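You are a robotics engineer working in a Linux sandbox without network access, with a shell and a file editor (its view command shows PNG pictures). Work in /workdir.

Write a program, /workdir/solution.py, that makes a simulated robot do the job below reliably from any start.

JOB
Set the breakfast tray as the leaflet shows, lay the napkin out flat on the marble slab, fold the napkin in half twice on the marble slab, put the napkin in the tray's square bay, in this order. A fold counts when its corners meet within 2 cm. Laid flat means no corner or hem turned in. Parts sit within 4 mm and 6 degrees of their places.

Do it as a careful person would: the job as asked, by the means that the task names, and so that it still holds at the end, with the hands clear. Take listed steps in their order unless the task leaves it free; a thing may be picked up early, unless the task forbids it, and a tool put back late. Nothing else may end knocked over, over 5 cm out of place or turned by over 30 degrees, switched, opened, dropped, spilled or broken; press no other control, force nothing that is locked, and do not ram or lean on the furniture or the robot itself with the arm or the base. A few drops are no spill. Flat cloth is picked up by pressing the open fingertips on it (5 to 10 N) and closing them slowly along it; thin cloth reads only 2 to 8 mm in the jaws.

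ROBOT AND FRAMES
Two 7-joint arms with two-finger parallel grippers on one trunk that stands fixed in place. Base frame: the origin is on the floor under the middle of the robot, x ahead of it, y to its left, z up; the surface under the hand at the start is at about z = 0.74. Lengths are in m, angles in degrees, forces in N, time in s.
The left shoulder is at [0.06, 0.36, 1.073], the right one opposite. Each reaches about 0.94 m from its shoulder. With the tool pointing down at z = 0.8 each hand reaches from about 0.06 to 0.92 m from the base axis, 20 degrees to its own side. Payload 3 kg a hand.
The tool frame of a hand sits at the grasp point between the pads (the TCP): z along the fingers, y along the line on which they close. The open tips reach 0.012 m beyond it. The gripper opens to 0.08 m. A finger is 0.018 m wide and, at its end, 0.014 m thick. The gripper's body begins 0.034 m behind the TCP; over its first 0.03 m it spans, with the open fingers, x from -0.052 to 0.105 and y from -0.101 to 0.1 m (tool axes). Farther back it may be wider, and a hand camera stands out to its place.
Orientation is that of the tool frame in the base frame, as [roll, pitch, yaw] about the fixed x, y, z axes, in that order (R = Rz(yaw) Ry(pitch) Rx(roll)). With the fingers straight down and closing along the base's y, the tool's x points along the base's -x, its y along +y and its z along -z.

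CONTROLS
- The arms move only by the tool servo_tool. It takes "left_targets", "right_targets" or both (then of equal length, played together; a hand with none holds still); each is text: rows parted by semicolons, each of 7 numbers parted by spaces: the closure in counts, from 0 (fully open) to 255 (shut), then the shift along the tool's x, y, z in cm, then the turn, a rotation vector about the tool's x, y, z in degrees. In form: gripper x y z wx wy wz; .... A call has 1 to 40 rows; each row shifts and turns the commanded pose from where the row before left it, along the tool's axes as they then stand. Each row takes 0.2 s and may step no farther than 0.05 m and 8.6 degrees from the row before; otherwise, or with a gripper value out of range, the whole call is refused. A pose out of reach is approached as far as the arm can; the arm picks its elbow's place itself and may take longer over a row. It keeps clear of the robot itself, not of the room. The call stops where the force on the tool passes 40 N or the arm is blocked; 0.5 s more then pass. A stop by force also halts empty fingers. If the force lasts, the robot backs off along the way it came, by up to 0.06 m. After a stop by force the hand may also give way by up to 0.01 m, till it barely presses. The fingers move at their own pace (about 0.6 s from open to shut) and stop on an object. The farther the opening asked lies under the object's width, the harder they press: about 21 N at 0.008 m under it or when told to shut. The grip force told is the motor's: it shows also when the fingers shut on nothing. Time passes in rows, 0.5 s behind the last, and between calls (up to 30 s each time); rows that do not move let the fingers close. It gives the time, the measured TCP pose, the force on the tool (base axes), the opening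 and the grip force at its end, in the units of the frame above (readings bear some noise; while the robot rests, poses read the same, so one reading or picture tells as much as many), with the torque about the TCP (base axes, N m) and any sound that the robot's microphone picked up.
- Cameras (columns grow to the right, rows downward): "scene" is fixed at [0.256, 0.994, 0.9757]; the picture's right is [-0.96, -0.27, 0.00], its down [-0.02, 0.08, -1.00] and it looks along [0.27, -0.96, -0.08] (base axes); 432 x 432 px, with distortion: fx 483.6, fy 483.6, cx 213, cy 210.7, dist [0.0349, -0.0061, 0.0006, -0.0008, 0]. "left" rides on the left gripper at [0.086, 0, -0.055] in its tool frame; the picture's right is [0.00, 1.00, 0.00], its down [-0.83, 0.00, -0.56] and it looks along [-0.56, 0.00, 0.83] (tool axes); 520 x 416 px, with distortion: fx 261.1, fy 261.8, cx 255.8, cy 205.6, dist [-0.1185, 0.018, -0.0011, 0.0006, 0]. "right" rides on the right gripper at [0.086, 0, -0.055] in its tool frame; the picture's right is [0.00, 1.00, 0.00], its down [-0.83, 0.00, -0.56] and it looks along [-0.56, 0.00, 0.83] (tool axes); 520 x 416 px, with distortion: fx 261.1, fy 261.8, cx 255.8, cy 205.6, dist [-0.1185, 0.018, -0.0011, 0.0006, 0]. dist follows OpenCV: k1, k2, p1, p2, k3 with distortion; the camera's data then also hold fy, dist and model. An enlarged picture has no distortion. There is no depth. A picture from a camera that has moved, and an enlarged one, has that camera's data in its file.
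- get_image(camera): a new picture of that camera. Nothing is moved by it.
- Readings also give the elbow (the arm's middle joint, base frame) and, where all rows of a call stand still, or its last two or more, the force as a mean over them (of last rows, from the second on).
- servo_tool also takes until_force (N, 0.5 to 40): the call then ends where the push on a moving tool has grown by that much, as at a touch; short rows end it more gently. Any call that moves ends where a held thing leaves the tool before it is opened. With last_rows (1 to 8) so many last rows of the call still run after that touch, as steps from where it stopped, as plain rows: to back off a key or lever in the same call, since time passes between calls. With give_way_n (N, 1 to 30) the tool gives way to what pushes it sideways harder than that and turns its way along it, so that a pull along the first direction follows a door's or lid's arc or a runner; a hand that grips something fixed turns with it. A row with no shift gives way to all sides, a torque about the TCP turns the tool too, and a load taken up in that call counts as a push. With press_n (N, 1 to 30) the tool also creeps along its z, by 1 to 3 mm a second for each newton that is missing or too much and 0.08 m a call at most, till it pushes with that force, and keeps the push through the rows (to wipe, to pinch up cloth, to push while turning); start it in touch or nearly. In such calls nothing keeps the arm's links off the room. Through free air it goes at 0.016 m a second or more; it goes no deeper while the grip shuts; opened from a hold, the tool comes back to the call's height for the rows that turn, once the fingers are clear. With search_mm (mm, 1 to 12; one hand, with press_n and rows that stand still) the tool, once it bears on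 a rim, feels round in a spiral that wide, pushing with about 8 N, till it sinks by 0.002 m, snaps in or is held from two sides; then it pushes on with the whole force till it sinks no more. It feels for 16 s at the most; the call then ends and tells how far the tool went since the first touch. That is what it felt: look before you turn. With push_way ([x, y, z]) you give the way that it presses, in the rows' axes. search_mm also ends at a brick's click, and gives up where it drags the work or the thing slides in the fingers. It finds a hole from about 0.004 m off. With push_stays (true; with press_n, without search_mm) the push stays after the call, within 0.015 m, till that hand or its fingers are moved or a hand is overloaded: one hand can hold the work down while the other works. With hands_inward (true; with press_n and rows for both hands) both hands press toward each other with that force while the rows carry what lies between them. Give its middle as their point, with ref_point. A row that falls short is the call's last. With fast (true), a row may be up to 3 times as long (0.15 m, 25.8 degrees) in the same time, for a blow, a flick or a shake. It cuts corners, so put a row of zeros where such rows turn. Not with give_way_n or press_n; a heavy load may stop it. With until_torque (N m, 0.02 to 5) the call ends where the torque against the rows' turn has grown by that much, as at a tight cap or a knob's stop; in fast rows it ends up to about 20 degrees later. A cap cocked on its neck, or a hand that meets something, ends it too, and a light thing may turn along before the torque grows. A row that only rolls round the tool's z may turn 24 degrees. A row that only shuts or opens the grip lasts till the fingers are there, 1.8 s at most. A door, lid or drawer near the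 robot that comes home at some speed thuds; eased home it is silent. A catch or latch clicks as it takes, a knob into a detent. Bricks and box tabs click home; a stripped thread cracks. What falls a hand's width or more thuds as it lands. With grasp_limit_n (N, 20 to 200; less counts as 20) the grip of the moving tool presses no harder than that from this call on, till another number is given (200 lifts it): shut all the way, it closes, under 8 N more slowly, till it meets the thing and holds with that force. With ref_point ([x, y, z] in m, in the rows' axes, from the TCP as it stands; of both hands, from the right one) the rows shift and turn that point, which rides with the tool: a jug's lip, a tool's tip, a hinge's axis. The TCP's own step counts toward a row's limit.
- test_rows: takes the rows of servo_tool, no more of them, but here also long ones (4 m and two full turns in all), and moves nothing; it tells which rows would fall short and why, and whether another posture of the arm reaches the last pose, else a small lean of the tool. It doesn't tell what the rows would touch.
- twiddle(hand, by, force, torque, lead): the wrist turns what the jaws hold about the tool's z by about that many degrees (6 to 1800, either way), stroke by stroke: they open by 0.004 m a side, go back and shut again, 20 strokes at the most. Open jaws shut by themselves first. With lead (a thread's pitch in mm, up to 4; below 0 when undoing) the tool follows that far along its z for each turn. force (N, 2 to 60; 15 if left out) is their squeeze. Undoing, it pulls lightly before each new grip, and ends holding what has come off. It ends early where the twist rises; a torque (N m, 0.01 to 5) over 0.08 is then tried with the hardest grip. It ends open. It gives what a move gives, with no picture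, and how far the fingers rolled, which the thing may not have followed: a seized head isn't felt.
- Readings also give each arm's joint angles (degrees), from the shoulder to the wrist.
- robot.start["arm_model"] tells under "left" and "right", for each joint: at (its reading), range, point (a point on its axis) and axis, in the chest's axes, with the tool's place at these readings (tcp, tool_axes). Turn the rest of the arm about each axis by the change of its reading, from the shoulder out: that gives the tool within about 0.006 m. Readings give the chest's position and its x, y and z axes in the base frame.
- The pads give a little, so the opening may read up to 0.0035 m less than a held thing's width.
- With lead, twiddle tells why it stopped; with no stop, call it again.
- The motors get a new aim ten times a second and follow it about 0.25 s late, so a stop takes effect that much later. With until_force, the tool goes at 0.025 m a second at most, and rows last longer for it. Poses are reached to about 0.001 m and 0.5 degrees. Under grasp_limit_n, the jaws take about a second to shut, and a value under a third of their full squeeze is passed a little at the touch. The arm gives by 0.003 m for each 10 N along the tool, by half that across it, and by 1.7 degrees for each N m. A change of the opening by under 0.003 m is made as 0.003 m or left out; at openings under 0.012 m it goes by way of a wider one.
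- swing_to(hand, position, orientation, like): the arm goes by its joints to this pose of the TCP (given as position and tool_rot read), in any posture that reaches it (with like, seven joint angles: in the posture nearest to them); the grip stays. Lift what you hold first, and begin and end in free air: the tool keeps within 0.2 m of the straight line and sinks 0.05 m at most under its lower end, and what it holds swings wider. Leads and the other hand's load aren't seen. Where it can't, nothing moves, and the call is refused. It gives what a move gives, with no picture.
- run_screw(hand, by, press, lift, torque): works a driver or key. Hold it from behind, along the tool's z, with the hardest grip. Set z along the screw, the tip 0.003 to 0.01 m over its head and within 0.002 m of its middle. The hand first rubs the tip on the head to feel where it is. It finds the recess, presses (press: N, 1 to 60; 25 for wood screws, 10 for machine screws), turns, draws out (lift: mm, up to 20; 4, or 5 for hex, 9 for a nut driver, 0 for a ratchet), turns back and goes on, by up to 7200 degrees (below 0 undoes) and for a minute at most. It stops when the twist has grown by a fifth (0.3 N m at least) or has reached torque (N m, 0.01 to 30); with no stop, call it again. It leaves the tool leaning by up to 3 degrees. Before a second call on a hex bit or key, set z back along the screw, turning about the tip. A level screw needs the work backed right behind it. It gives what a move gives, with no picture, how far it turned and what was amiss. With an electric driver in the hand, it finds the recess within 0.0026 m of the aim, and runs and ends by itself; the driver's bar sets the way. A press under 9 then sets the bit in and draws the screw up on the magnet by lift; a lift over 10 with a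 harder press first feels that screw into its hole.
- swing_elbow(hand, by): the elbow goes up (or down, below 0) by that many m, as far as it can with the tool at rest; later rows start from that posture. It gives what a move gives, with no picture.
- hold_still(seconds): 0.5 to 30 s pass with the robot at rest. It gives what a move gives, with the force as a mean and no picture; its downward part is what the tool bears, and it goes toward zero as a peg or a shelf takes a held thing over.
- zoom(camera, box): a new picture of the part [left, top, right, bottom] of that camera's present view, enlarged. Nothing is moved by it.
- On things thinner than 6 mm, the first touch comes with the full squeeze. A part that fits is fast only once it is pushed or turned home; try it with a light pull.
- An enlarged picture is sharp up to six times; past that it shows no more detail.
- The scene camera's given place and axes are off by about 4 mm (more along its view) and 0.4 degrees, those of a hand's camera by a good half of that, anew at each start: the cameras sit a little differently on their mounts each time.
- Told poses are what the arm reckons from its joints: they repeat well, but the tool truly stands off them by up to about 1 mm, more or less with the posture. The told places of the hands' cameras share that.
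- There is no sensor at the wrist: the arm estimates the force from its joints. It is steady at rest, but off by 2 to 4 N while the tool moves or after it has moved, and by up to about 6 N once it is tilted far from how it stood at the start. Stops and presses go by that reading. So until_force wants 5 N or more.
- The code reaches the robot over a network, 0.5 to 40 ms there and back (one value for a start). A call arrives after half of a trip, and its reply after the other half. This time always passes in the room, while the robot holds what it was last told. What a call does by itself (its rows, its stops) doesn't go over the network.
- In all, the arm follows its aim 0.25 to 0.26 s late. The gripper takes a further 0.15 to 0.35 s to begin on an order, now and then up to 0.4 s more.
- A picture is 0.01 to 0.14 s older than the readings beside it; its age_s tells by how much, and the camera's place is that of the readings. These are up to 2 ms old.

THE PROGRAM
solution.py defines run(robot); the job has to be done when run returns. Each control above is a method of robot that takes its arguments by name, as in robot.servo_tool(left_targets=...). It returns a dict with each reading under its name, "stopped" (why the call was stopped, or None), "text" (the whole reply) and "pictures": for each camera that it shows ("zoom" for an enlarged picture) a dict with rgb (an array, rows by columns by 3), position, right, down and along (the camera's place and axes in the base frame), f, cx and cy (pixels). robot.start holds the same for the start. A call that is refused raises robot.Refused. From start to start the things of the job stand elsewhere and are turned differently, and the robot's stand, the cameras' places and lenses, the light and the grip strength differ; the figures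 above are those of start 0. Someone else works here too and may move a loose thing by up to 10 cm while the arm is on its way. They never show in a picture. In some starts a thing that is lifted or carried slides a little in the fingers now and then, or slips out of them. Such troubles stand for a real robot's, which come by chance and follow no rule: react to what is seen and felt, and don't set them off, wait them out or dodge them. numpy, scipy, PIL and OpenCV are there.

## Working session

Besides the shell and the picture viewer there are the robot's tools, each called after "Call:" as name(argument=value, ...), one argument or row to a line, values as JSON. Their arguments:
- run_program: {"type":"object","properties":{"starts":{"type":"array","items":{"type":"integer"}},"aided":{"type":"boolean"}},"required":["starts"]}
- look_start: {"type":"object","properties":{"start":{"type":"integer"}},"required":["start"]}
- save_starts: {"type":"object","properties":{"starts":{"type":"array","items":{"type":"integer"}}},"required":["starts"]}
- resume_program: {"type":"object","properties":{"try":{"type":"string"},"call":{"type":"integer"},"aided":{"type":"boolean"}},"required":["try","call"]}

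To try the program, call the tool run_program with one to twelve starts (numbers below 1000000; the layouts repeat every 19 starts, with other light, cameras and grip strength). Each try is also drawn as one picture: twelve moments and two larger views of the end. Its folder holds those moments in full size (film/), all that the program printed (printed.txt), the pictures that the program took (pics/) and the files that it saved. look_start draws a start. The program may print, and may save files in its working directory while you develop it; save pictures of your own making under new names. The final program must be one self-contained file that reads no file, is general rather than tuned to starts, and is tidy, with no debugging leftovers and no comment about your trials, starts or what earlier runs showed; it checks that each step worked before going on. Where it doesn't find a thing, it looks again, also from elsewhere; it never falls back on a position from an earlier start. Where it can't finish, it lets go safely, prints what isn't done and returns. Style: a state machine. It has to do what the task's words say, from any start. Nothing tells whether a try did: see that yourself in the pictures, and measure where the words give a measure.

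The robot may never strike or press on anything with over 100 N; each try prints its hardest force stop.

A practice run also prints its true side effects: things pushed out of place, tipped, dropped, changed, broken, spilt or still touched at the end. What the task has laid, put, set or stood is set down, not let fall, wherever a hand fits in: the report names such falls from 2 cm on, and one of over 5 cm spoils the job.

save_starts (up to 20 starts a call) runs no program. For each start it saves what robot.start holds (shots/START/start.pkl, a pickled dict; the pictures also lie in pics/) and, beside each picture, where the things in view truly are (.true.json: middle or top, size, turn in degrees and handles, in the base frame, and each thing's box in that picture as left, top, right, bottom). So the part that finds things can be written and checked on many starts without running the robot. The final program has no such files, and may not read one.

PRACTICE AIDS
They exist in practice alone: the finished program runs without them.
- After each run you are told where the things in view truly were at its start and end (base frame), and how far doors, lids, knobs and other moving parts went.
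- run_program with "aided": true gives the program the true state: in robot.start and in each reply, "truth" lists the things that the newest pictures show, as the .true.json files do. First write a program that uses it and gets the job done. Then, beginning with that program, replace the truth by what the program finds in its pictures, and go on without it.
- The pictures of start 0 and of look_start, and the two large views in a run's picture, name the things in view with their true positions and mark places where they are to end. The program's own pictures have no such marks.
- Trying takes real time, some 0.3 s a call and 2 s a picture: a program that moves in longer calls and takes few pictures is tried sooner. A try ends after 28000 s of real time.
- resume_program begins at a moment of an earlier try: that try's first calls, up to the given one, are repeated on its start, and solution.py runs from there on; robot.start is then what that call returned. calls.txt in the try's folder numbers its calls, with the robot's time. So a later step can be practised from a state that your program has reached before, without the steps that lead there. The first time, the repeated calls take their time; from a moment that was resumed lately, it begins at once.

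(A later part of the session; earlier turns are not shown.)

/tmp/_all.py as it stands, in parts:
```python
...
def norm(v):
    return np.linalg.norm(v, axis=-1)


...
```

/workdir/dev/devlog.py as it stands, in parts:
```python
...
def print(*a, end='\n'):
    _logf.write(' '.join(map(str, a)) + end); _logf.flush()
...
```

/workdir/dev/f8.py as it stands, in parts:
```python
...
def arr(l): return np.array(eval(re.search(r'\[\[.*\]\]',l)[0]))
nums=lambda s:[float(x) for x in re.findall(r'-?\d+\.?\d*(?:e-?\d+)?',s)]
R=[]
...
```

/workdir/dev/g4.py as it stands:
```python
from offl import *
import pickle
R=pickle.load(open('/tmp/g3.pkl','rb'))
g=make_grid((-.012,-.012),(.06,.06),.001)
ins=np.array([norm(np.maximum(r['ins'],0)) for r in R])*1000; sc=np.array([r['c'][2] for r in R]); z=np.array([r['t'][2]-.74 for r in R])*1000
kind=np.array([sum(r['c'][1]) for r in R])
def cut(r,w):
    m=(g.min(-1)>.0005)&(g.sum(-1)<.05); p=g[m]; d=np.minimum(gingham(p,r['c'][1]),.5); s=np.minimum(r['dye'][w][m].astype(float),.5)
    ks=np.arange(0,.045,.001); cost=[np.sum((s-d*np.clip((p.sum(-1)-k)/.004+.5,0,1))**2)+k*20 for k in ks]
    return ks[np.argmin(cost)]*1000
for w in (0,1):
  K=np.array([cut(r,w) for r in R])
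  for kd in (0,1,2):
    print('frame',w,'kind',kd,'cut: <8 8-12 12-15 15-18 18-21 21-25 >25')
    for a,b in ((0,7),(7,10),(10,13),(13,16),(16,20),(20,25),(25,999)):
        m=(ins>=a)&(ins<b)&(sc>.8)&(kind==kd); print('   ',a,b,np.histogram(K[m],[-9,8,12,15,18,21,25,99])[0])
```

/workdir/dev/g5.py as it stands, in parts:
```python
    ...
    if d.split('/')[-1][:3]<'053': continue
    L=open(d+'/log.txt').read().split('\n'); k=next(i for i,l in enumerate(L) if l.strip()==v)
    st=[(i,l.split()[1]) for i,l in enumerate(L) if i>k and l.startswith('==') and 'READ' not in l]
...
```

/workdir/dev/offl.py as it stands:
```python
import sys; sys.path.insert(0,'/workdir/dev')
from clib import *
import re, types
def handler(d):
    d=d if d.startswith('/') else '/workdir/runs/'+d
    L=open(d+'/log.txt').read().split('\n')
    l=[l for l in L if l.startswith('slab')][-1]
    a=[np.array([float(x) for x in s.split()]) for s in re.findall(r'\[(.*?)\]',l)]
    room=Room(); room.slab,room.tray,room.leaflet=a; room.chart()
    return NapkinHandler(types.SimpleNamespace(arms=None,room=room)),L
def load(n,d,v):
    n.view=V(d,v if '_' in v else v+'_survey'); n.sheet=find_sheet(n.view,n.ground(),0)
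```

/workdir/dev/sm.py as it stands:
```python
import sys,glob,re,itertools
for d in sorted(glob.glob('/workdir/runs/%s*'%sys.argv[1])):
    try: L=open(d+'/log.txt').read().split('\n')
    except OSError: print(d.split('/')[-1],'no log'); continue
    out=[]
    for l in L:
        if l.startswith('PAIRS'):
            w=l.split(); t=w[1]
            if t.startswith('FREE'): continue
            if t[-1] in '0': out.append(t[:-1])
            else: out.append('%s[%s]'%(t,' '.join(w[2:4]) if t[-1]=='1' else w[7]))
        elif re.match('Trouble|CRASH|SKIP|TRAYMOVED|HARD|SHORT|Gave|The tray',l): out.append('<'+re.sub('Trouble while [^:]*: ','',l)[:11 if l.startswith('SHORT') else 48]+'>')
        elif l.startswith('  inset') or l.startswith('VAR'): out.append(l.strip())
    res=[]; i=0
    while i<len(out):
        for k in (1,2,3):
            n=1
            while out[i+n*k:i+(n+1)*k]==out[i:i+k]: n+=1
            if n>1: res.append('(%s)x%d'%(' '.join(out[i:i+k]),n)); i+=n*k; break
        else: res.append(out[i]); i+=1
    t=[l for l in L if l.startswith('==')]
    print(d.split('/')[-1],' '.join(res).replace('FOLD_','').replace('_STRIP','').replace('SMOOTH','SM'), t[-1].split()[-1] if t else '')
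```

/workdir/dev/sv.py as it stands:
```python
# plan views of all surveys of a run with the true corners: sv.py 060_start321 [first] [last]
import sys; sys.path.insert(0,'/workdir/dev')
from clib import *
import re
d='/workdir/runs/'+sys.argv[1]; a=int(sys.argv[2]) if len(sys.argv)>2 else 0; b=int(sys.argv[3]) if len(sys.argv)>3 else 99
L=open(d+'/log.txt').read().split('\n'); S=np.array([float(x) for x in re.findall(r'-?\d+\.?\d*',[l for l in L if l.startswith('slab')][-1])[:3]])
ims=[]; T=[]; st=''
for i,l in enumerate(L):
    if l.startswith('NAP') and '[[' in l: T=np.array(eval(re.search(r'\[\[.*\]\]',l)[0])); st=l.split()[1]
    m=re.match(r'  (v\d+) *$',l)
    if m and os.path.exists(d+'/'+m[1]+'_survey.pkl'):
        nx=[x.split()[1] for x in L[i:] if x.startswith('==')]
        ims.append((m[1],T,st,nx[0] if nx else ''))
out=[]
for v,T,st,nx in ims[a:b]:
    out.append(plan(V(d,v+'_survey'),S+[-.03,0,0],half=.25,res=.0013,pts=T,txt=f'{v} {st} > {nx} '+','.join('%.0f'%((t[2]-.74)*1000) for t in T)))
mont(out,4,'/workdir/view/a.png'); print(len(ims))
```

```bash
cd /workdir/dev; cat > g6.py <<'E'
exec(open('g4.py').read().split('for w in (0,1)')[0])
from collections import defaultdict
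by=defaultdict(list)
for i,r in enumerate(R): by[r['d'],r['v']].append(i)
nums=lambda s:[float(x) for x in re.findall(r'-?\d+\.?\d*(?:e-?\d+)?',s)]
rows=[]
for (d,v),I in by.items():
    if d.split('/')[-1][:3]<'053': continue
    L=open(d+'/log.txt').read().split('\n'); k=next(i for i,l in enumerate(L) if l.strip()==v)
    st=[(i,l.split()[1]) for i,l in enumerate(L) if i>k and l.startswith('==')]
    if len(st)<2 or st[0][1]!='SMOOTH': continue
    v2=[l.strip() for l in L[st[1][0]:] if re.match(r'  v\d+ *$',l)]
    if not v2 or (d,v2[0]) not in by: continue
    J=by[d,v2[0]]
    for l in L[st[0][0]:st[1][0]]:
        if l.startswith('  smooth'):
            w=nums(l); q=int(np.argmin([norm(R[i]['p'][0][:2]-w[4:6]) for i in I])); i,j=I[q],J[q]
            typ='diag' if w[2]==45 else 'long' if max(w[:2])>.02 else 'short'
            loc=lambda i:(R[i]['ins'][::1 if w[2]!=90 else -1]*1000).round().astype(int)
            rows.append((typ,ins[i],d[-12:],v,kind[i],R[i]['far'],loc(i),round(z[i]),'cut',cut(R[i],1),'%.2f'%sc[i],'->',loc(j),round(z[j]),cut(R[j],1),'%.2f'%sc[j],'BAD' if ins[j]>12.5 else ''))
for r in sorted(rows,key=lambda r:r[:2]):
    if r[1]>9 or r[-1]: print(r[0],*r[2:])
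print(len(rows))
E
python3 g6.py
```

```text
diag 056_start190 v15 1 0 [-5 11] 29 cut 0.0 0.68 -> [-8  8] 26 0.0 0.75 
diag 059_start302 v23 2 1 [-6 18] 1 cut 16.0 0.78 -> [-6 18] 1 17.0 0.77 BAD
diag 060_start321 v27 1 1 [15 13] 14 cut 38.0 0.77 -> [3 4] 7 10.0 0.95 
diag 057_start208 v09 2 1 [20  9] 17 cut 15.0 0.55 -> [21 -4] 17 20.0 0.58 BAD
diag 056_start190 v05 2 0 [22 11] 11 cut 23.0 0.71 -> [ 0 28] 1 30.0 0.53 BAD
diag 056_start190 v07 0 0 [ 0 28] 1 cut 30.0 0.53 -> [-1 25] 1 26.000000000000004 0.48 BAD
diag 058_start195 v22 1 1 [28 -1] 1 cut 37.0 0.39 -> [22 -4] 1 44.0 0.36 BAD
diag 060_start323 v26 2 0 [29 -1] 14 cut 26.000000000000004 0.78 -> [18 -3] 13 0.0 0.83 BAD
diag 060_start322 v26 1 1 [20 30] 1 cut 28.0 0.73 -> [18 26] 2 25.0 0.82 BAD
diag 059_start311 v25 1 1 [28 23] 1 cut 26.000000000000004 0.75 -> [27 20] 1 24.0 0.73 BAD
diag 058_start201 v09 0 1 [ 0 38] 1 cut 33.0 0.62 -> [ 0 37] 1 33.0 0.62 BAD
diag 058_start203 v19 0 1 [ 1 41] 2 cut 33.0 0.62 -> [ 0 38] 2 32.0 0.62 BAD
diag 060_start330 v07 1 1 [17 39] 7 cut 24.0 0.52 -> [ 6 -1] 8 15.0 0.95 
diag 058_start201 v05 0 0 [-1 43] 1 cut 42.0 0.64 -> [-2 21] 1 0.0 0.69 BAD
diag 057_start201 v05 0 0 [ 1 43] 1 cut 42.0 0.64 -> [ 0 26] 1 0.0 0.80 BAD
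long 053_start201 v21 1 1 [0 8] 14 cut 10.0 0.90 -> [-2 22] 14 21.0 0.89 BAD
long 054_start207 v25 1 1 [6 8] 11 cut 11.0 0.92 -> [0 2] 8 7.0 0.94 
long 053_start201 v29 0 1 [5 9] 14 cut 5.0 0.87 -> [2 3] 10 0.0 0.92 
long 053_start201 v29 0 1 [5 9] 14 cut 5.0 0.87 -> [2 3] 10 0.0 0.92 
long 054_start202 v25 1 1 [7 8] 15 cut 8.0 0.96 -> [3 4] 14 0.0 0.96 
long 054_start200 v05 1 1 [ 6 10] 7 cut 14.0 0.94 -> [2 3] 5 5.0 0.97 
long 053_start194 v05 2 1 [7 9] 15 cut 19.0 0.92 -> [7 8] 14 18.000000000000004 0.92 
long 054_start208 v13 0 1 [8 9] 13 cut 3.0 0.89 -> [6 4] 10 0.0 0.92 
long 056_start195 v28 1 1 [ 9 12] 19 cut 9.000000000000002 0.76 -> [4 9] 4 11.0 0.86 
long 054_start203 v33 2 1 [16 -5] 15 cut 17.0 0.84 -> [ 3 -5] 10 0.0 0.92 
long 057_start203 v52 1 1 [12 12] 10 cut 36.00000000000001 0.76 -> [10  9] 2 23.0 0.85 BAD
long 054_start199 v05 1 1 [11 13] 7 cut 12.0 0.95 -> [1 4] 12 0.0 0.96 
long 053_start196 v06 1 1 [13 11] 11 cut 12.0 0.92 -> [5 2] 9 6.0 0.93 
long 054_start208 v05 1 1 [20  2] 19 cut 0.0 0.45 -> [28 17] 13 20.0 0.29 BAD
long 054_start205 v11 1 1 [10 20] 12 cut 19.0 0.89 -> [2 8] 12 3.0 0.96 
long 053_start197 v05 1 1 [14 18] 16 cut 22.0 0.86 -> [3 3] 11 0.0 0.96 
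long 054_start190 v11 1 1 [16 16] 16 cut 21.0 0.89 -> [4 7] 15 3.0 0.97 
long 053_start191 v06 1 1 [28 11] 25 cut 11.0 0.70 -> [18 -2] 19 3.0 0.71 BAD
long 054_start194 v05 1 1 [12 34] 13 cut 18.000000000000004 0.80 -> [12 35] 11 19.0 0.80 BAD
long 054_start203 v25 2 1 [31 25] 1 cut 19.0 0.83 -> [35 26] 1 26.000000000000004 0.71 BAD
long 056_start202 v07 1 1 [21 40] 34 cut 32.0 0.68 -> [ 0 15] 26 0.0 0.79 BAD
long 054_start203 v41 1 0 [38 34] 15 cut 39.0 0.49 -> [56 19] 8 34.0 0.44 BAD
long 054_start203 v33 1 0 [40 32] 14 cut 38.0 0.51 -> [39 34] 9 38.0 0.46 BAD
short 057_start196 v06 2 1 [8 5] 12 cut 14.0 0.96 -> [1 2] 9 0.0 0.96 
short 056_start194 v05 1 1 [8 5] 5 cut 14.0 0.93 -> [2 1] 6 6.0 0.97 
short 057_start201 v17 0 1 [7 6] 11 cut 7.0 0.91 -> [2 3] 8 2.0 0.95 
short 058_start194 v05 1 1 [6 7] 7 cut 13.000000000000002 0.91 -> [0 4] 6 6.0 0.93 
short 059_start305 v06 2 1 [9 2] 11 cut 17.0 0.94 -> [4 1] 9 15.0 0.95 
short 058_start190 v25 1 1 [7 6] 5 cut 20.0 0.86 -> [8 6] 2 22.0 0.85 
short 059_start303 v32 1 1 [4 8] 11 cut 7.0 0.94 -> [1 4] 7 4.0 0.96 
short 056_start195 v26 1 1 [-9 10] 6 cut 0.0 0.71 -> [1 3] 4 19.0 0.72 
short 060_start329 v06 2 1 [7 6] 14 cut 15.0 0.94 -> [2 2] 11 0.0 0.96 
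short 058_start191 v08 2 1 [10  0] 12 cut 21.0 0.92 -> [ 6 -2] 10 15.0 0.95 
short 059_start300 v17 1 1 [6 7] 6 cut 18.000000000000004 0.87 -> [1 1] 4 4.0 0.94 
short 056_start198 v05 2 1 [5 8] 13 cut 14.0 0.82 -> [-1  1] 9 0.0 0.85 
short 059_start304 v25 1 1 [8 6] 5 cut 20.0 0.85 -> [7 6] 1 21.0 0.85 
short 057_start192 v14 1 1 [8 7] 6 cut 12.0 0.94 -> [1 4] 5 5.0 0.96 
short 056_start197 v05 1 1 [8 6] 17 cut 7.0 0.96 -> [2 1] 11 0.0 0.96 
short 056_start206 v06 1 1 [9 6] 5 cut 14.0 0.93 -> [2 2] 6 6.0 0.97 
short 059_start302 v31 1 1 [9 5] 6 cut 11.0 0.95 -> [2 3] 6 5.0 0.96 
short 060_start327 v05 1 1 [7 8] 7 cut 12.0 0.93 -> [2 5] 8 4.0 0.96 
short 059_start302 v31 1 0 [7 8] 5 cut 23.0 0.87 -> [-1  3] 5 6.0 0.96 
short 060_start325 v15 1 1 [11 -1] 18 cut 12.0 0.88 -> [ 2 -4] 8 0.0 0.93 
short 058_start195 v20 1 1 [11  0] 16 cut 7.0 0.94 -> [ 6 -1] 13 2.0 0.95 
short 058_start190 v25 0 1 [8 7] 12 cut 7.0 0.87 -> [4 6] 8 4.0 0.92 
short 056_start201 v74 1 0 [10  5] 8 cut 8.0 0.81 -> [8 1] 6 5.0 0.89 
short 057_start206 v06 1 1 [10  5] 5 cut 14.0 0.94 -> [3 1] 5 6.0 0.97 
short 056_start208 v23 0 1 [7 9] 10 cut 6.0 0.87 -> [7 4] 8 4.0 0.90 
short 056_start196 v06 2 1 [11  3] 12 cut 0.0 0.94 -> [6 0] 10 0.0 0.95 
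short 060_start328 v05 2 1 [6 9] 13 cut 17.0 0.66 -> [-3  4] 8 0.0 0.93 
short 057_start198 v05 1 1 [11  3] 14 cut 9.000000000000002 0.95 -> [7 1] 14 5.0 0.96 
short 056_start201 v74 1 1 [9 8] 3 cut 18.000000000000004 0.84 -> [3 5] 4 10.0 0.91 
short 060_start324 v06 1 1 [10  7] 6 cut 19.0 0.89 -> [2 4] 6 5.0 0.97 
short 056_start208 v23 1 1 [ 7 10] 16 cut 11.0 0.93 -> [2 6] 14 2.0 0.95 
short 057_start196 v06 1 1 [9 9] 11 cut 10.0 0.93 -> [0 0] 9 3.0 0.94 
short 058_start203 v19 1 0 [ 8 10] 6 cut 16.0 0.88 -> [2 2] 5 3.0 0.98 
short 059_start310 v06 1 1 [11  6] 12 cut 9.000000000000002 0.96 -> [ 1 -1] 9 0.0 0.97 
short 058_start196 v06 1 1 [11  7] 11 cut 10.0 0.94 -> [4 0] 11 4.0 0.94 
short 060_start329 v06 1 1 [10  9] 12 cut 9.000000000000002 0.93 -> [2 1] 10 2.0 0.95 
short 056_start204 v05 1 1 [10  9] 11 cut 10.0 0.95 -> [3 3] 12 0.0 0.97 
short 056_start201 v10 2 1 [14  2] 22 cut 21.0 0.72 -> [5 5] 12 5.0 0.90 
short 060_start330 v07 1 1 [10 10] 11 cut 24.0 0.84 -> [0 1] 7 4.0 0.96 
short 056_start196 v06 1 1 [12  7] 9 cut 10.0 0.93 -> [ 4 -1] 13 0.0 0.94 
short 058_start205 v17 1 1 [11  9] 7 cut 19.0 0.87 -> [6 7] 1 11.0 0.93 
short 060_start326 v05 1 1 [14  2] 9 cut 9.000000000000002 0.92 -> [14  3] 8 11.0 0.92 BAD
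short 058_start192 v46 1 1 [12  9] 10 cut 22.0 0.86 -> [2 4] 7 2.0 0.96 
short 056_start194 v64 0 1 [12  8] 13 cut 10.0 0.91 -> [9 4] 10 5.0 0.93 
short 056_start190 v05 1 1 [12 10] 8 cut 25.0 0.83 -> [1 1] 5 5.0 0.97 
short 058_start201 v05 1 1 [12 12] 18 cut 15.0 0.89 -> [ 0 -1] 8 4.0 0.95 
short 059_start302 v21 2 1 [17 -7] 1 cut 0.0 0.79 -> [18 -6] 1 16.0 0.78 BAD
short 057_start198 v05 2 1 [ 6 17] 14 cut 21.0 0.90 -> [ 2 10] 10 17.0 0.92 
short 058_start196 v06 2 1 [14 11] 23 cut 0.0 0.81 -> [2 1] 12 0.0 0.90 
short 057_start195 v41 1 1 [10 15] 17 cut 19.0 0.89 -> [2 7] 13 4.0 0.97 
short 060_start331 v05 1 1 [11 14] 11 cut 12.0 0.92 -> [3 4] 11 0.0 0.95 
short 058_start200 v05 1 1 [16  9] 12 cut 17.0 0.91 -> [6 4] 12 7.0 0.94 
short 060_start324 v06 2 1 [16 11] 12 cut 19.0 0.81 -> [4 6] 10 0.0 0.93 
short 057_start201 v05 1 1 [14 13] 17 cut 25.0 0.82 -> [ 0 -2] 8 0.0 0.96 
short 057_start190 v11 1 1 [13 16] 15 cut 21.0 0.89 -> [0 6] 13 2.0 0.97 
short 057_start208 v25 2 1 [11 19] 18 cut 19.0 0.92 -> [5 6] 14 14.0 0.94 
short 060_start321 v25 1 1 [15 16] 15 cut 39.0 0.75 -> [13 15] 14 38.0 0.77 BAD
short 057_start208 v25 1 1 [16 15] 15 cut 22.0 0.82 -> [5 4] 13 3.0 0.94 
short 060_start328 v05 1 1 [17 16] 14 cut 18.000000000000004 0.90 -> [5 6] 14 6.0 0.95 
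short 058_start201 v21 0 1 [ 2 24] 6 cut 2.0 0.80 -> [-1 11] 2 0.0 0.94 
short 056_start194 v05 1 1 [17 17] 21 cut 19.0 0.78 -> [ 5 25] 12 27.0 0.81 BAD
short 058_start195 v20 1 1 [26  0] 1 cut 37.0 0.30 -> [28 -1] 1 37.0 0.39 BAD
short 058_start208 v24 1 0 [20 18] 12 cut 24.0 0.85 -> [5 5] 14 10.0 0.96 
short 057_start203 v50 1 1 [21 24] 15 cut 39.0 0.73 -> [12 12] 10 36.00000000000001 0.76 BAD
short 058_start200 v05 2 1 [31 18] 25 cut 24.0 0.89 -> [4 4] 15 0.0 0.95 
short 059_start311 v33 1 1 [20 30] 8 cut 28.0 0.80 -> [ 7 11] 17 5.0 0.95 BAD
short 059_start311 v23 1 1 [27 27] 1 cut 22.0 0.76 -> [28 23] 1 26.000000000000004 0.75 BAD
short 060_start322 v24 0 1 [31 25] 1 cut 34.0 0.61 -> [30 20] 1 28.0 0.73 BAD
short 058_start203 v17 0 1 [ 1 42] 2 cut 32.0 0.61 -> [ 1 41] 2 33.0 0.62 BAD
short 059_start302 v21 1 1 [ 9 42] 1 cut 16.0 0.81 -> [ 6 38] 1 14.0 0.88 BAD
short 056_start203 v51 0 1 [30 38] 14 cut 27.0 0.44 -> [0 3] 13 0.0 0.92 
208
```

```bash
cd /workdir; for r in 056 057 058 059; do python3 dev/sm.py $r | sed -E 's/\(?stow\[[^]]*\]\)?(x[0-9])? ?//g; s/<The tray[^>]*>//; s/_start/:/; s/OFFER[12]\[[^]]*\]/O/g; s/<SHORT[^>]*>//g; s/<HARD[^>]*>/<H>/g; s/\/[0-9]+//g' | cut -c1-260; done
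```

```text
056:190 <H> (SPREAD SM SM)x2 <the napkin was not caught.> (SM)x2 <the napkin was not caught.> SM OFFER FOLD1[11 11] O O FOLD2[195] O <Gave up: time> 897.2
056:194 SPREAD SM OFFER FOLD1[12 12] O O FOLD2[23] (SPREAD)x6 SM OFFER FOLD1[16 21] O <Gave up: time> 898.8
056:195 (SPREAD)x3  (SPREAD)x2 (SM)x2 OFFER FOLD1[5 6] O MIDDLE1[6 7] O FOLD2[12] O STOW2[10] <Gave up: time> 799.8
056:196 SPREAD SM OFFER FOLD1[4 10] O O FOLD2[201] (SPREAD)x2 SM OFFER FOLD1[9 10] (SPREAD)x3  SPREAD <Gave up: time> 891.7
056:197 SPREAD SM OFFER FOLD1[3 8] (O)x2 FOLD2[11] O STOW2[11] <Gave up checking the finished tray. Not done: se> 585.2
056:198 SPREAD SM OFFER FOLD1[2 9] O O FOLD2[11] O STOW2[18] <Gave up checking the finished tray. Not done: se> 785.5
056:201 (SPREAD)x2 SM OFFER FOLD1[16 18] O O FOLD2[194] (SPREAD)x3 OFFER MIDDLE OFFER HANG_OUT SM OFFER FOLD1[8 9] O <Gave up: time> 887.9
056:202 <H> SPREAD (SM)x2 OFFER HANG_OUT MIDDLE SPREAD SM OFFER FOLD1[9 14] O O FOLD2[9] O STOW2[9] <H> <Gave up: time> 814.0
056:203 (SPREAD)x2 (SM)x2 (SPREAD)x2 SM (SPREAD)x3 (SM)x2 SPREAD SM OFFER <Gave up: time> 892.4
056:204 SPREAD SM OFFER FOLD1[5 7] (O)x2 O O O FOLD2[10] O STOW2[13] <Gave up checking the finished tray. Not done: se> 794.9
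056:206 SPREAD SM OFFER FOLD1[6 11] O O FOLD2[10] O STOW2[10] (CENTRE2[22])x2 CENTRE2[23] (<no hand can get at the napkin.>)x15 <Gave up: time> 895.4
056:208 SPREAD OFFER HANG_OUT MIDDLE SPREAD SM OFFER FOLD1[6 19] O O FOLD2[8] O STOW2[6] <H> <H> <H> <Gave up: time> 841.3
057:190 <H> SPREAD <H> SPREAD iron   iron SM OFFER FOLD1[5 5] O (O)x2  <the left hand was stopped on its way (fell short> MIDDLE1[4 5] O FOLD2[8] O STOW2[8]  696.2
057:192 ()x2 <the left hand was stopped on its way (fell short>  <the left hand was stopped on its way (fell short> (SPREAD)x2 iron   iron SM OFFER FOLD1[3 10] O O (O)x2 (O)x2 O O O O  <the left hand was stopped on its way (fell short> MIDDLE1[1 10] <Gave up: 
057:195 SPREAD TURN MIDDLE (SPREAD TURN)x2 (SPREAD)x2 TURN SPREAD iron   iron SM OFFER FOLD1[9 10] O (O)x2 O <Gave up: time> 849.9
057:196 SPREAD iron   iron SM OFFER FOLD1[2 3] O O O O O O (O)x3 O O O O (O)x2 O O <Gave up: time> 844.6
057:198 SPREAD SM OFFER FOLD1[11 12] O O FOLD2[15] O STOW2[16] VAR refetch (SPREAD)x6 SM <Gave up: time> 827.9
057:201 SPREAD iron   iron SM TURN SPREAD SM OFFER FOLD1[12 13] O O O <H> (O)x2 (O)x2 O O <H> O <H> <the left hand was stopped on its way (stopped in> MIDDLE1[6 10] O <Gave up: time> 837.4
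057:202 <H> SPREAD (SM)x2 OFFER HANG_OUT MIDDLE SM OFFER FOLD1[1 5] O O FOLD2[5] O STOW2[6]  602.6
057:203 SPREAD TURN SPREAD SM OFFER FOLD1[14 25] (SPREAD)x5 (SM)x2 (OFFER)x2 FOLD1[14 17] O O <Gave up: time> 831.7
057:205 ()x2 SPREAD  SPREAD TURN SPREAD iron   iron SM OFFER FOLD1[6 19] O O FOLD2[20] O STOW2[36] (SPREAD)x2 OFFER HANG_OUT MIDDLE <Gave up: time> 847.4
057:206 SPREAD SM OFFER FOLD1[5 11] O O FOLD2[11] O STOW2[10] VAR refetch (SPREAD)x7 <Gave up: time> 842.0
057:207 <H> (SPREAD)x2 SM OFFER FOLD1[11 25] O FOLD2[28] O STOW2[27] VAR refetch (SPREAD)x8 <Gave up: time> 848.4
057:208 <H> SPREAD iron  iron (SM)x2 (OFFER)x2 HANG_OUT MIDDLE SM OFFER FOLD1[8 11] O O O O (O)x3 O (O)x2 FOLD2[24] <Gave up: time> 843.4
058:190 (SPREAD)x2 (SM)x2 OFFER HANG_OUT MIDDLE SM OFFER FOLD1[11 19] O O (<the napkin's end was not well caught.>)x2 O O FOLD2[17] O STOW2[16] <Gave up: time> 832.7
058:191 SPREAD MIDDLE SM OFFER FOLD1[1 2] (O)x2 FOLD2[8] O STOW2[6]  505.3
058:192  <H>  <the left hand was stopped on its way (fell short> (SPREAD)x3 <H> (SPREAD)x4 TURN OFFER HANG_OUT SM OFFER <Gave up: time> 832.8
058:194 SPREAD SM OFFER FOLD1[14 15] O O FOLD2[21] O STOW2[17]  447.3
058:195 (SPREAD)x4 (SM)x2 OFFER MIDDLE OFFER FOLD1[6 14] O O FOLD2[18] O STOW2[17]  763.0
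058:196  SPREAD SM OFFER FOLD1[1 6] O <the napkin's end was not well caught.> FOLD2[8] O STOW2[9]  471.0
058:200  SPREAD SM OFFER FOLD1[5 7] O O FOLD2[13] O STOW2[13]  519.5
058:201 SPREAD SM TURN SM OFFER HANG_OUT SM OFFER FOLD1[8 14] O MIDDLE1[9 9] (SPREAD)x4 OFFER HANG_OUT <Gave up: time> 846.8
058:203 SPREAD TURN OFFER HANG_OUT (SM)x2 SPREAD SM OFFER FOLD1[9 10] O O FOLD2[25] O STOW2[23]  768.6
058:205 ()x2 SPREAD OFFER HANG_OUT MIDDLE SM OFFER FOLD1[2 16] O O FOLD2[13] O STOW2[16]  570.2
058:207  <the left hand was stopped on its way (fell short> SPREAD SM OFFER FOLD1[5 7] O O FOLD2[13] O STOW2[11]  475.4
058:208 <H> <the napkin was not carried (stopped in row 8 (ri> SPREAD <the napkin slipped.> (SPREAD)x3 SM OFFER FOLD1[4 8] OFFER HANG_OUT MIDDLE (SPREAD)x3 <Gave up: time> 811.2
059:300 <the egg is not where it was.> SPREAD OFFER HANG_OUT MIDDLE SM OFFER FOLD1[4 11] O O <the napkin's end was not well caught.> O FOLD2[13] O STOW2[18] <H> <the right hand was stopped on its way (stopped i> (<the tray is not where it was.>)x13 <Gave up pu
059:301 SPREAD SM OFFER FOLD1[1 9] O FOLD2[10] O STOW2[17] <the right hand was stopped on its way (stopped i> <the tray is not where it was.> <the salt shaker is not where it was.> (<no hand can get at the fallen salt shaker.>)x5 <the salt shaker is not where 
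059:302 (SPREAD)x2 OFFER HANG_OUT MIDDLE (SM)x2 SPREAD SM OFFER FOLD1[8 10] O O FOLD2[23] O STOW2[14] (<no hand can get at the fallen egg cup.>)x8 <the fingers met something on their way down to t> (<no hand can get at the fallen egg cup.>)x6 <Gave up putting 
059:303 (SPREAD)x4 OFFER HANG_OUT MIDDLE SM OFFER FOLD1[14 19] O O FOLD2[32] O STOW2[26]  1158.0
059:304 (SPREAD)x2 (SM)x2 OFFER HANG_OUT MIDDLE SM OFFER FOLD1[6 18] O FOLD2[24] O STOW2[23] (<no hand can get at the fallen egg cup.>)x14 <the egg cup is not where it was.> <Gave up putting a held part aside. Not done: sea> 2625.1
059:305 SPREAD SM OFFER FOLD1[10 12] O FOLD2[17] O STOW2[14] (<no hand can get at the fallen egg cup.>)x8 <the fingers met something on their way down to t> (<no hand can get at the fallen egg cup.>)x3 <the fingers met something on their way down to t> (<no ha
059:306  SPREAD OFFER MIDDLE SM (OFFER)x2 FOLD1[2 3] O MIDDLE1[5 5] O FOLD2[9] O STOW2[17]  <H> <the right hand was stopped on its way (stopped i> (<the tray is not where it was.>)x11 <Gave up seating a part. Not done: seat the honey> 2472.8
059:307 (<the egg is not where it was.>)x2 <the tray is not where it was.> <the right hand was stopped on its way (stopped i> (<the salt shaker is not where it seemed to be.> <no hand can get at the fallen salt shaker.>)x2 <no hand can get at the fallen salt s
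059:308 SPREAD SM (OFFER)x2 FOLD1[11 13] O O FOLD2[19] O STOW2[21]  911.0
059:309 (<the right hand was stopped on its way (stopped i>)x2 (SPREAD)x3 OFFER <the napkin's end was not well caught.> HANG_OUT MIDDLE SM OFFER FOLD1[4 20] O O FOLD2[18] O STOW2[19] (<no hand can get at the fallen egg cup.>)x10 <the right hand was stopped on 
059:310 SPREAD SM OFFER FOLD1[6 6] O FOLD2[11] O STOW2[15] ( <the tray is not where it was.>)x2 (<the tray is not where it was.>)x3 (<no hand can get at the fallen salt shaker.>)x10 <Gave up putting a held part aside. Not done: sea> 2796.9
059:311 SPREAD  SPREAD (SM)x2 OFFER HANG_OUT (SM)x2  SPREAD SM OFFER FOLD1[12 16] O <the napkin's end was not well caught.> O FOLD2[22] O STOW2[21] <the egg is not where it seemed to be.> <the fingers did not close on the egg.> (<no hand can get at the fallen 
```

```bash
cd /workdir; python3 dev/sv.py 060_start323 0 20; grep -nE "^==|HARD|Trouble|flat" runs/060_start323/log.txt | grep -v READ | cut -c1-250
```

```text
17
1:== LOOK_ROUND 0.0
3:== CALIBRATE 8.7
9:== FIND_PARTS 52.9
39:Trouble while laying the napkin flat: the napkin slipped.
40:== FREE_NAPKIN 163.1
73:== OFFER 261.7
83:== HANG_OUT 296.5
107:== MIDDLE 343.2
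122:HARD 385.3 {'press_n': 7} stopped in row 6 (left hand): the force on the tool passed its limit at 40 N (the readings are from after the stop); the commanded pose is now the mea
139:== SMOOTH 422.6
151:  flat 11 0.83 [  0.2919   0.0873 -84.3767] 00 0.90 [ 0.3072 -0.2308  2.0102] 11 0.95 [   0.5959    0.1145 -175.8219] 01 0.82 [ 0.6266 -0.2039 96.7794]
153:== OFFER 471.7
165:== FOLD 507.2
199:== OFFER 551.5
210:== HANG_OUT 586.1
213:HARD 596.6 {} stopped in row 12 (right hand): the force on the tool passed its limit at 40 N (the readings are from after the stop); the commanded pose is now the m
216:Trouble while hanging the napkin out from a hem: the fingers did not get under the napkin.
217:== FREE_NAPKIN 596.6
227:== MIDDLE 624.3
273:== SMOOTH 750.0
283:  flat 11 0.97 [  0.2833   0.0796 -68.7066] 10 0.96 [ 0.4003 -0.2181 20.5708] 01 0.71 [   0.5765    0.1966 -155.9607] 01 0.20 [  0.6825  -0.1106 110.4263]
284:== SMOOTH 793.5
292:  flat 11 0.97 [  0.2863   0.0849 -69.4597] 10 0.96 [ 0.4019 -0.2156 20.9738] 01 0.71 [   0.5838    0.1956 -158.7371] 01 0.19 [  0.6828  -0.1103 108.2279]
293:== OFFER 825.5
```

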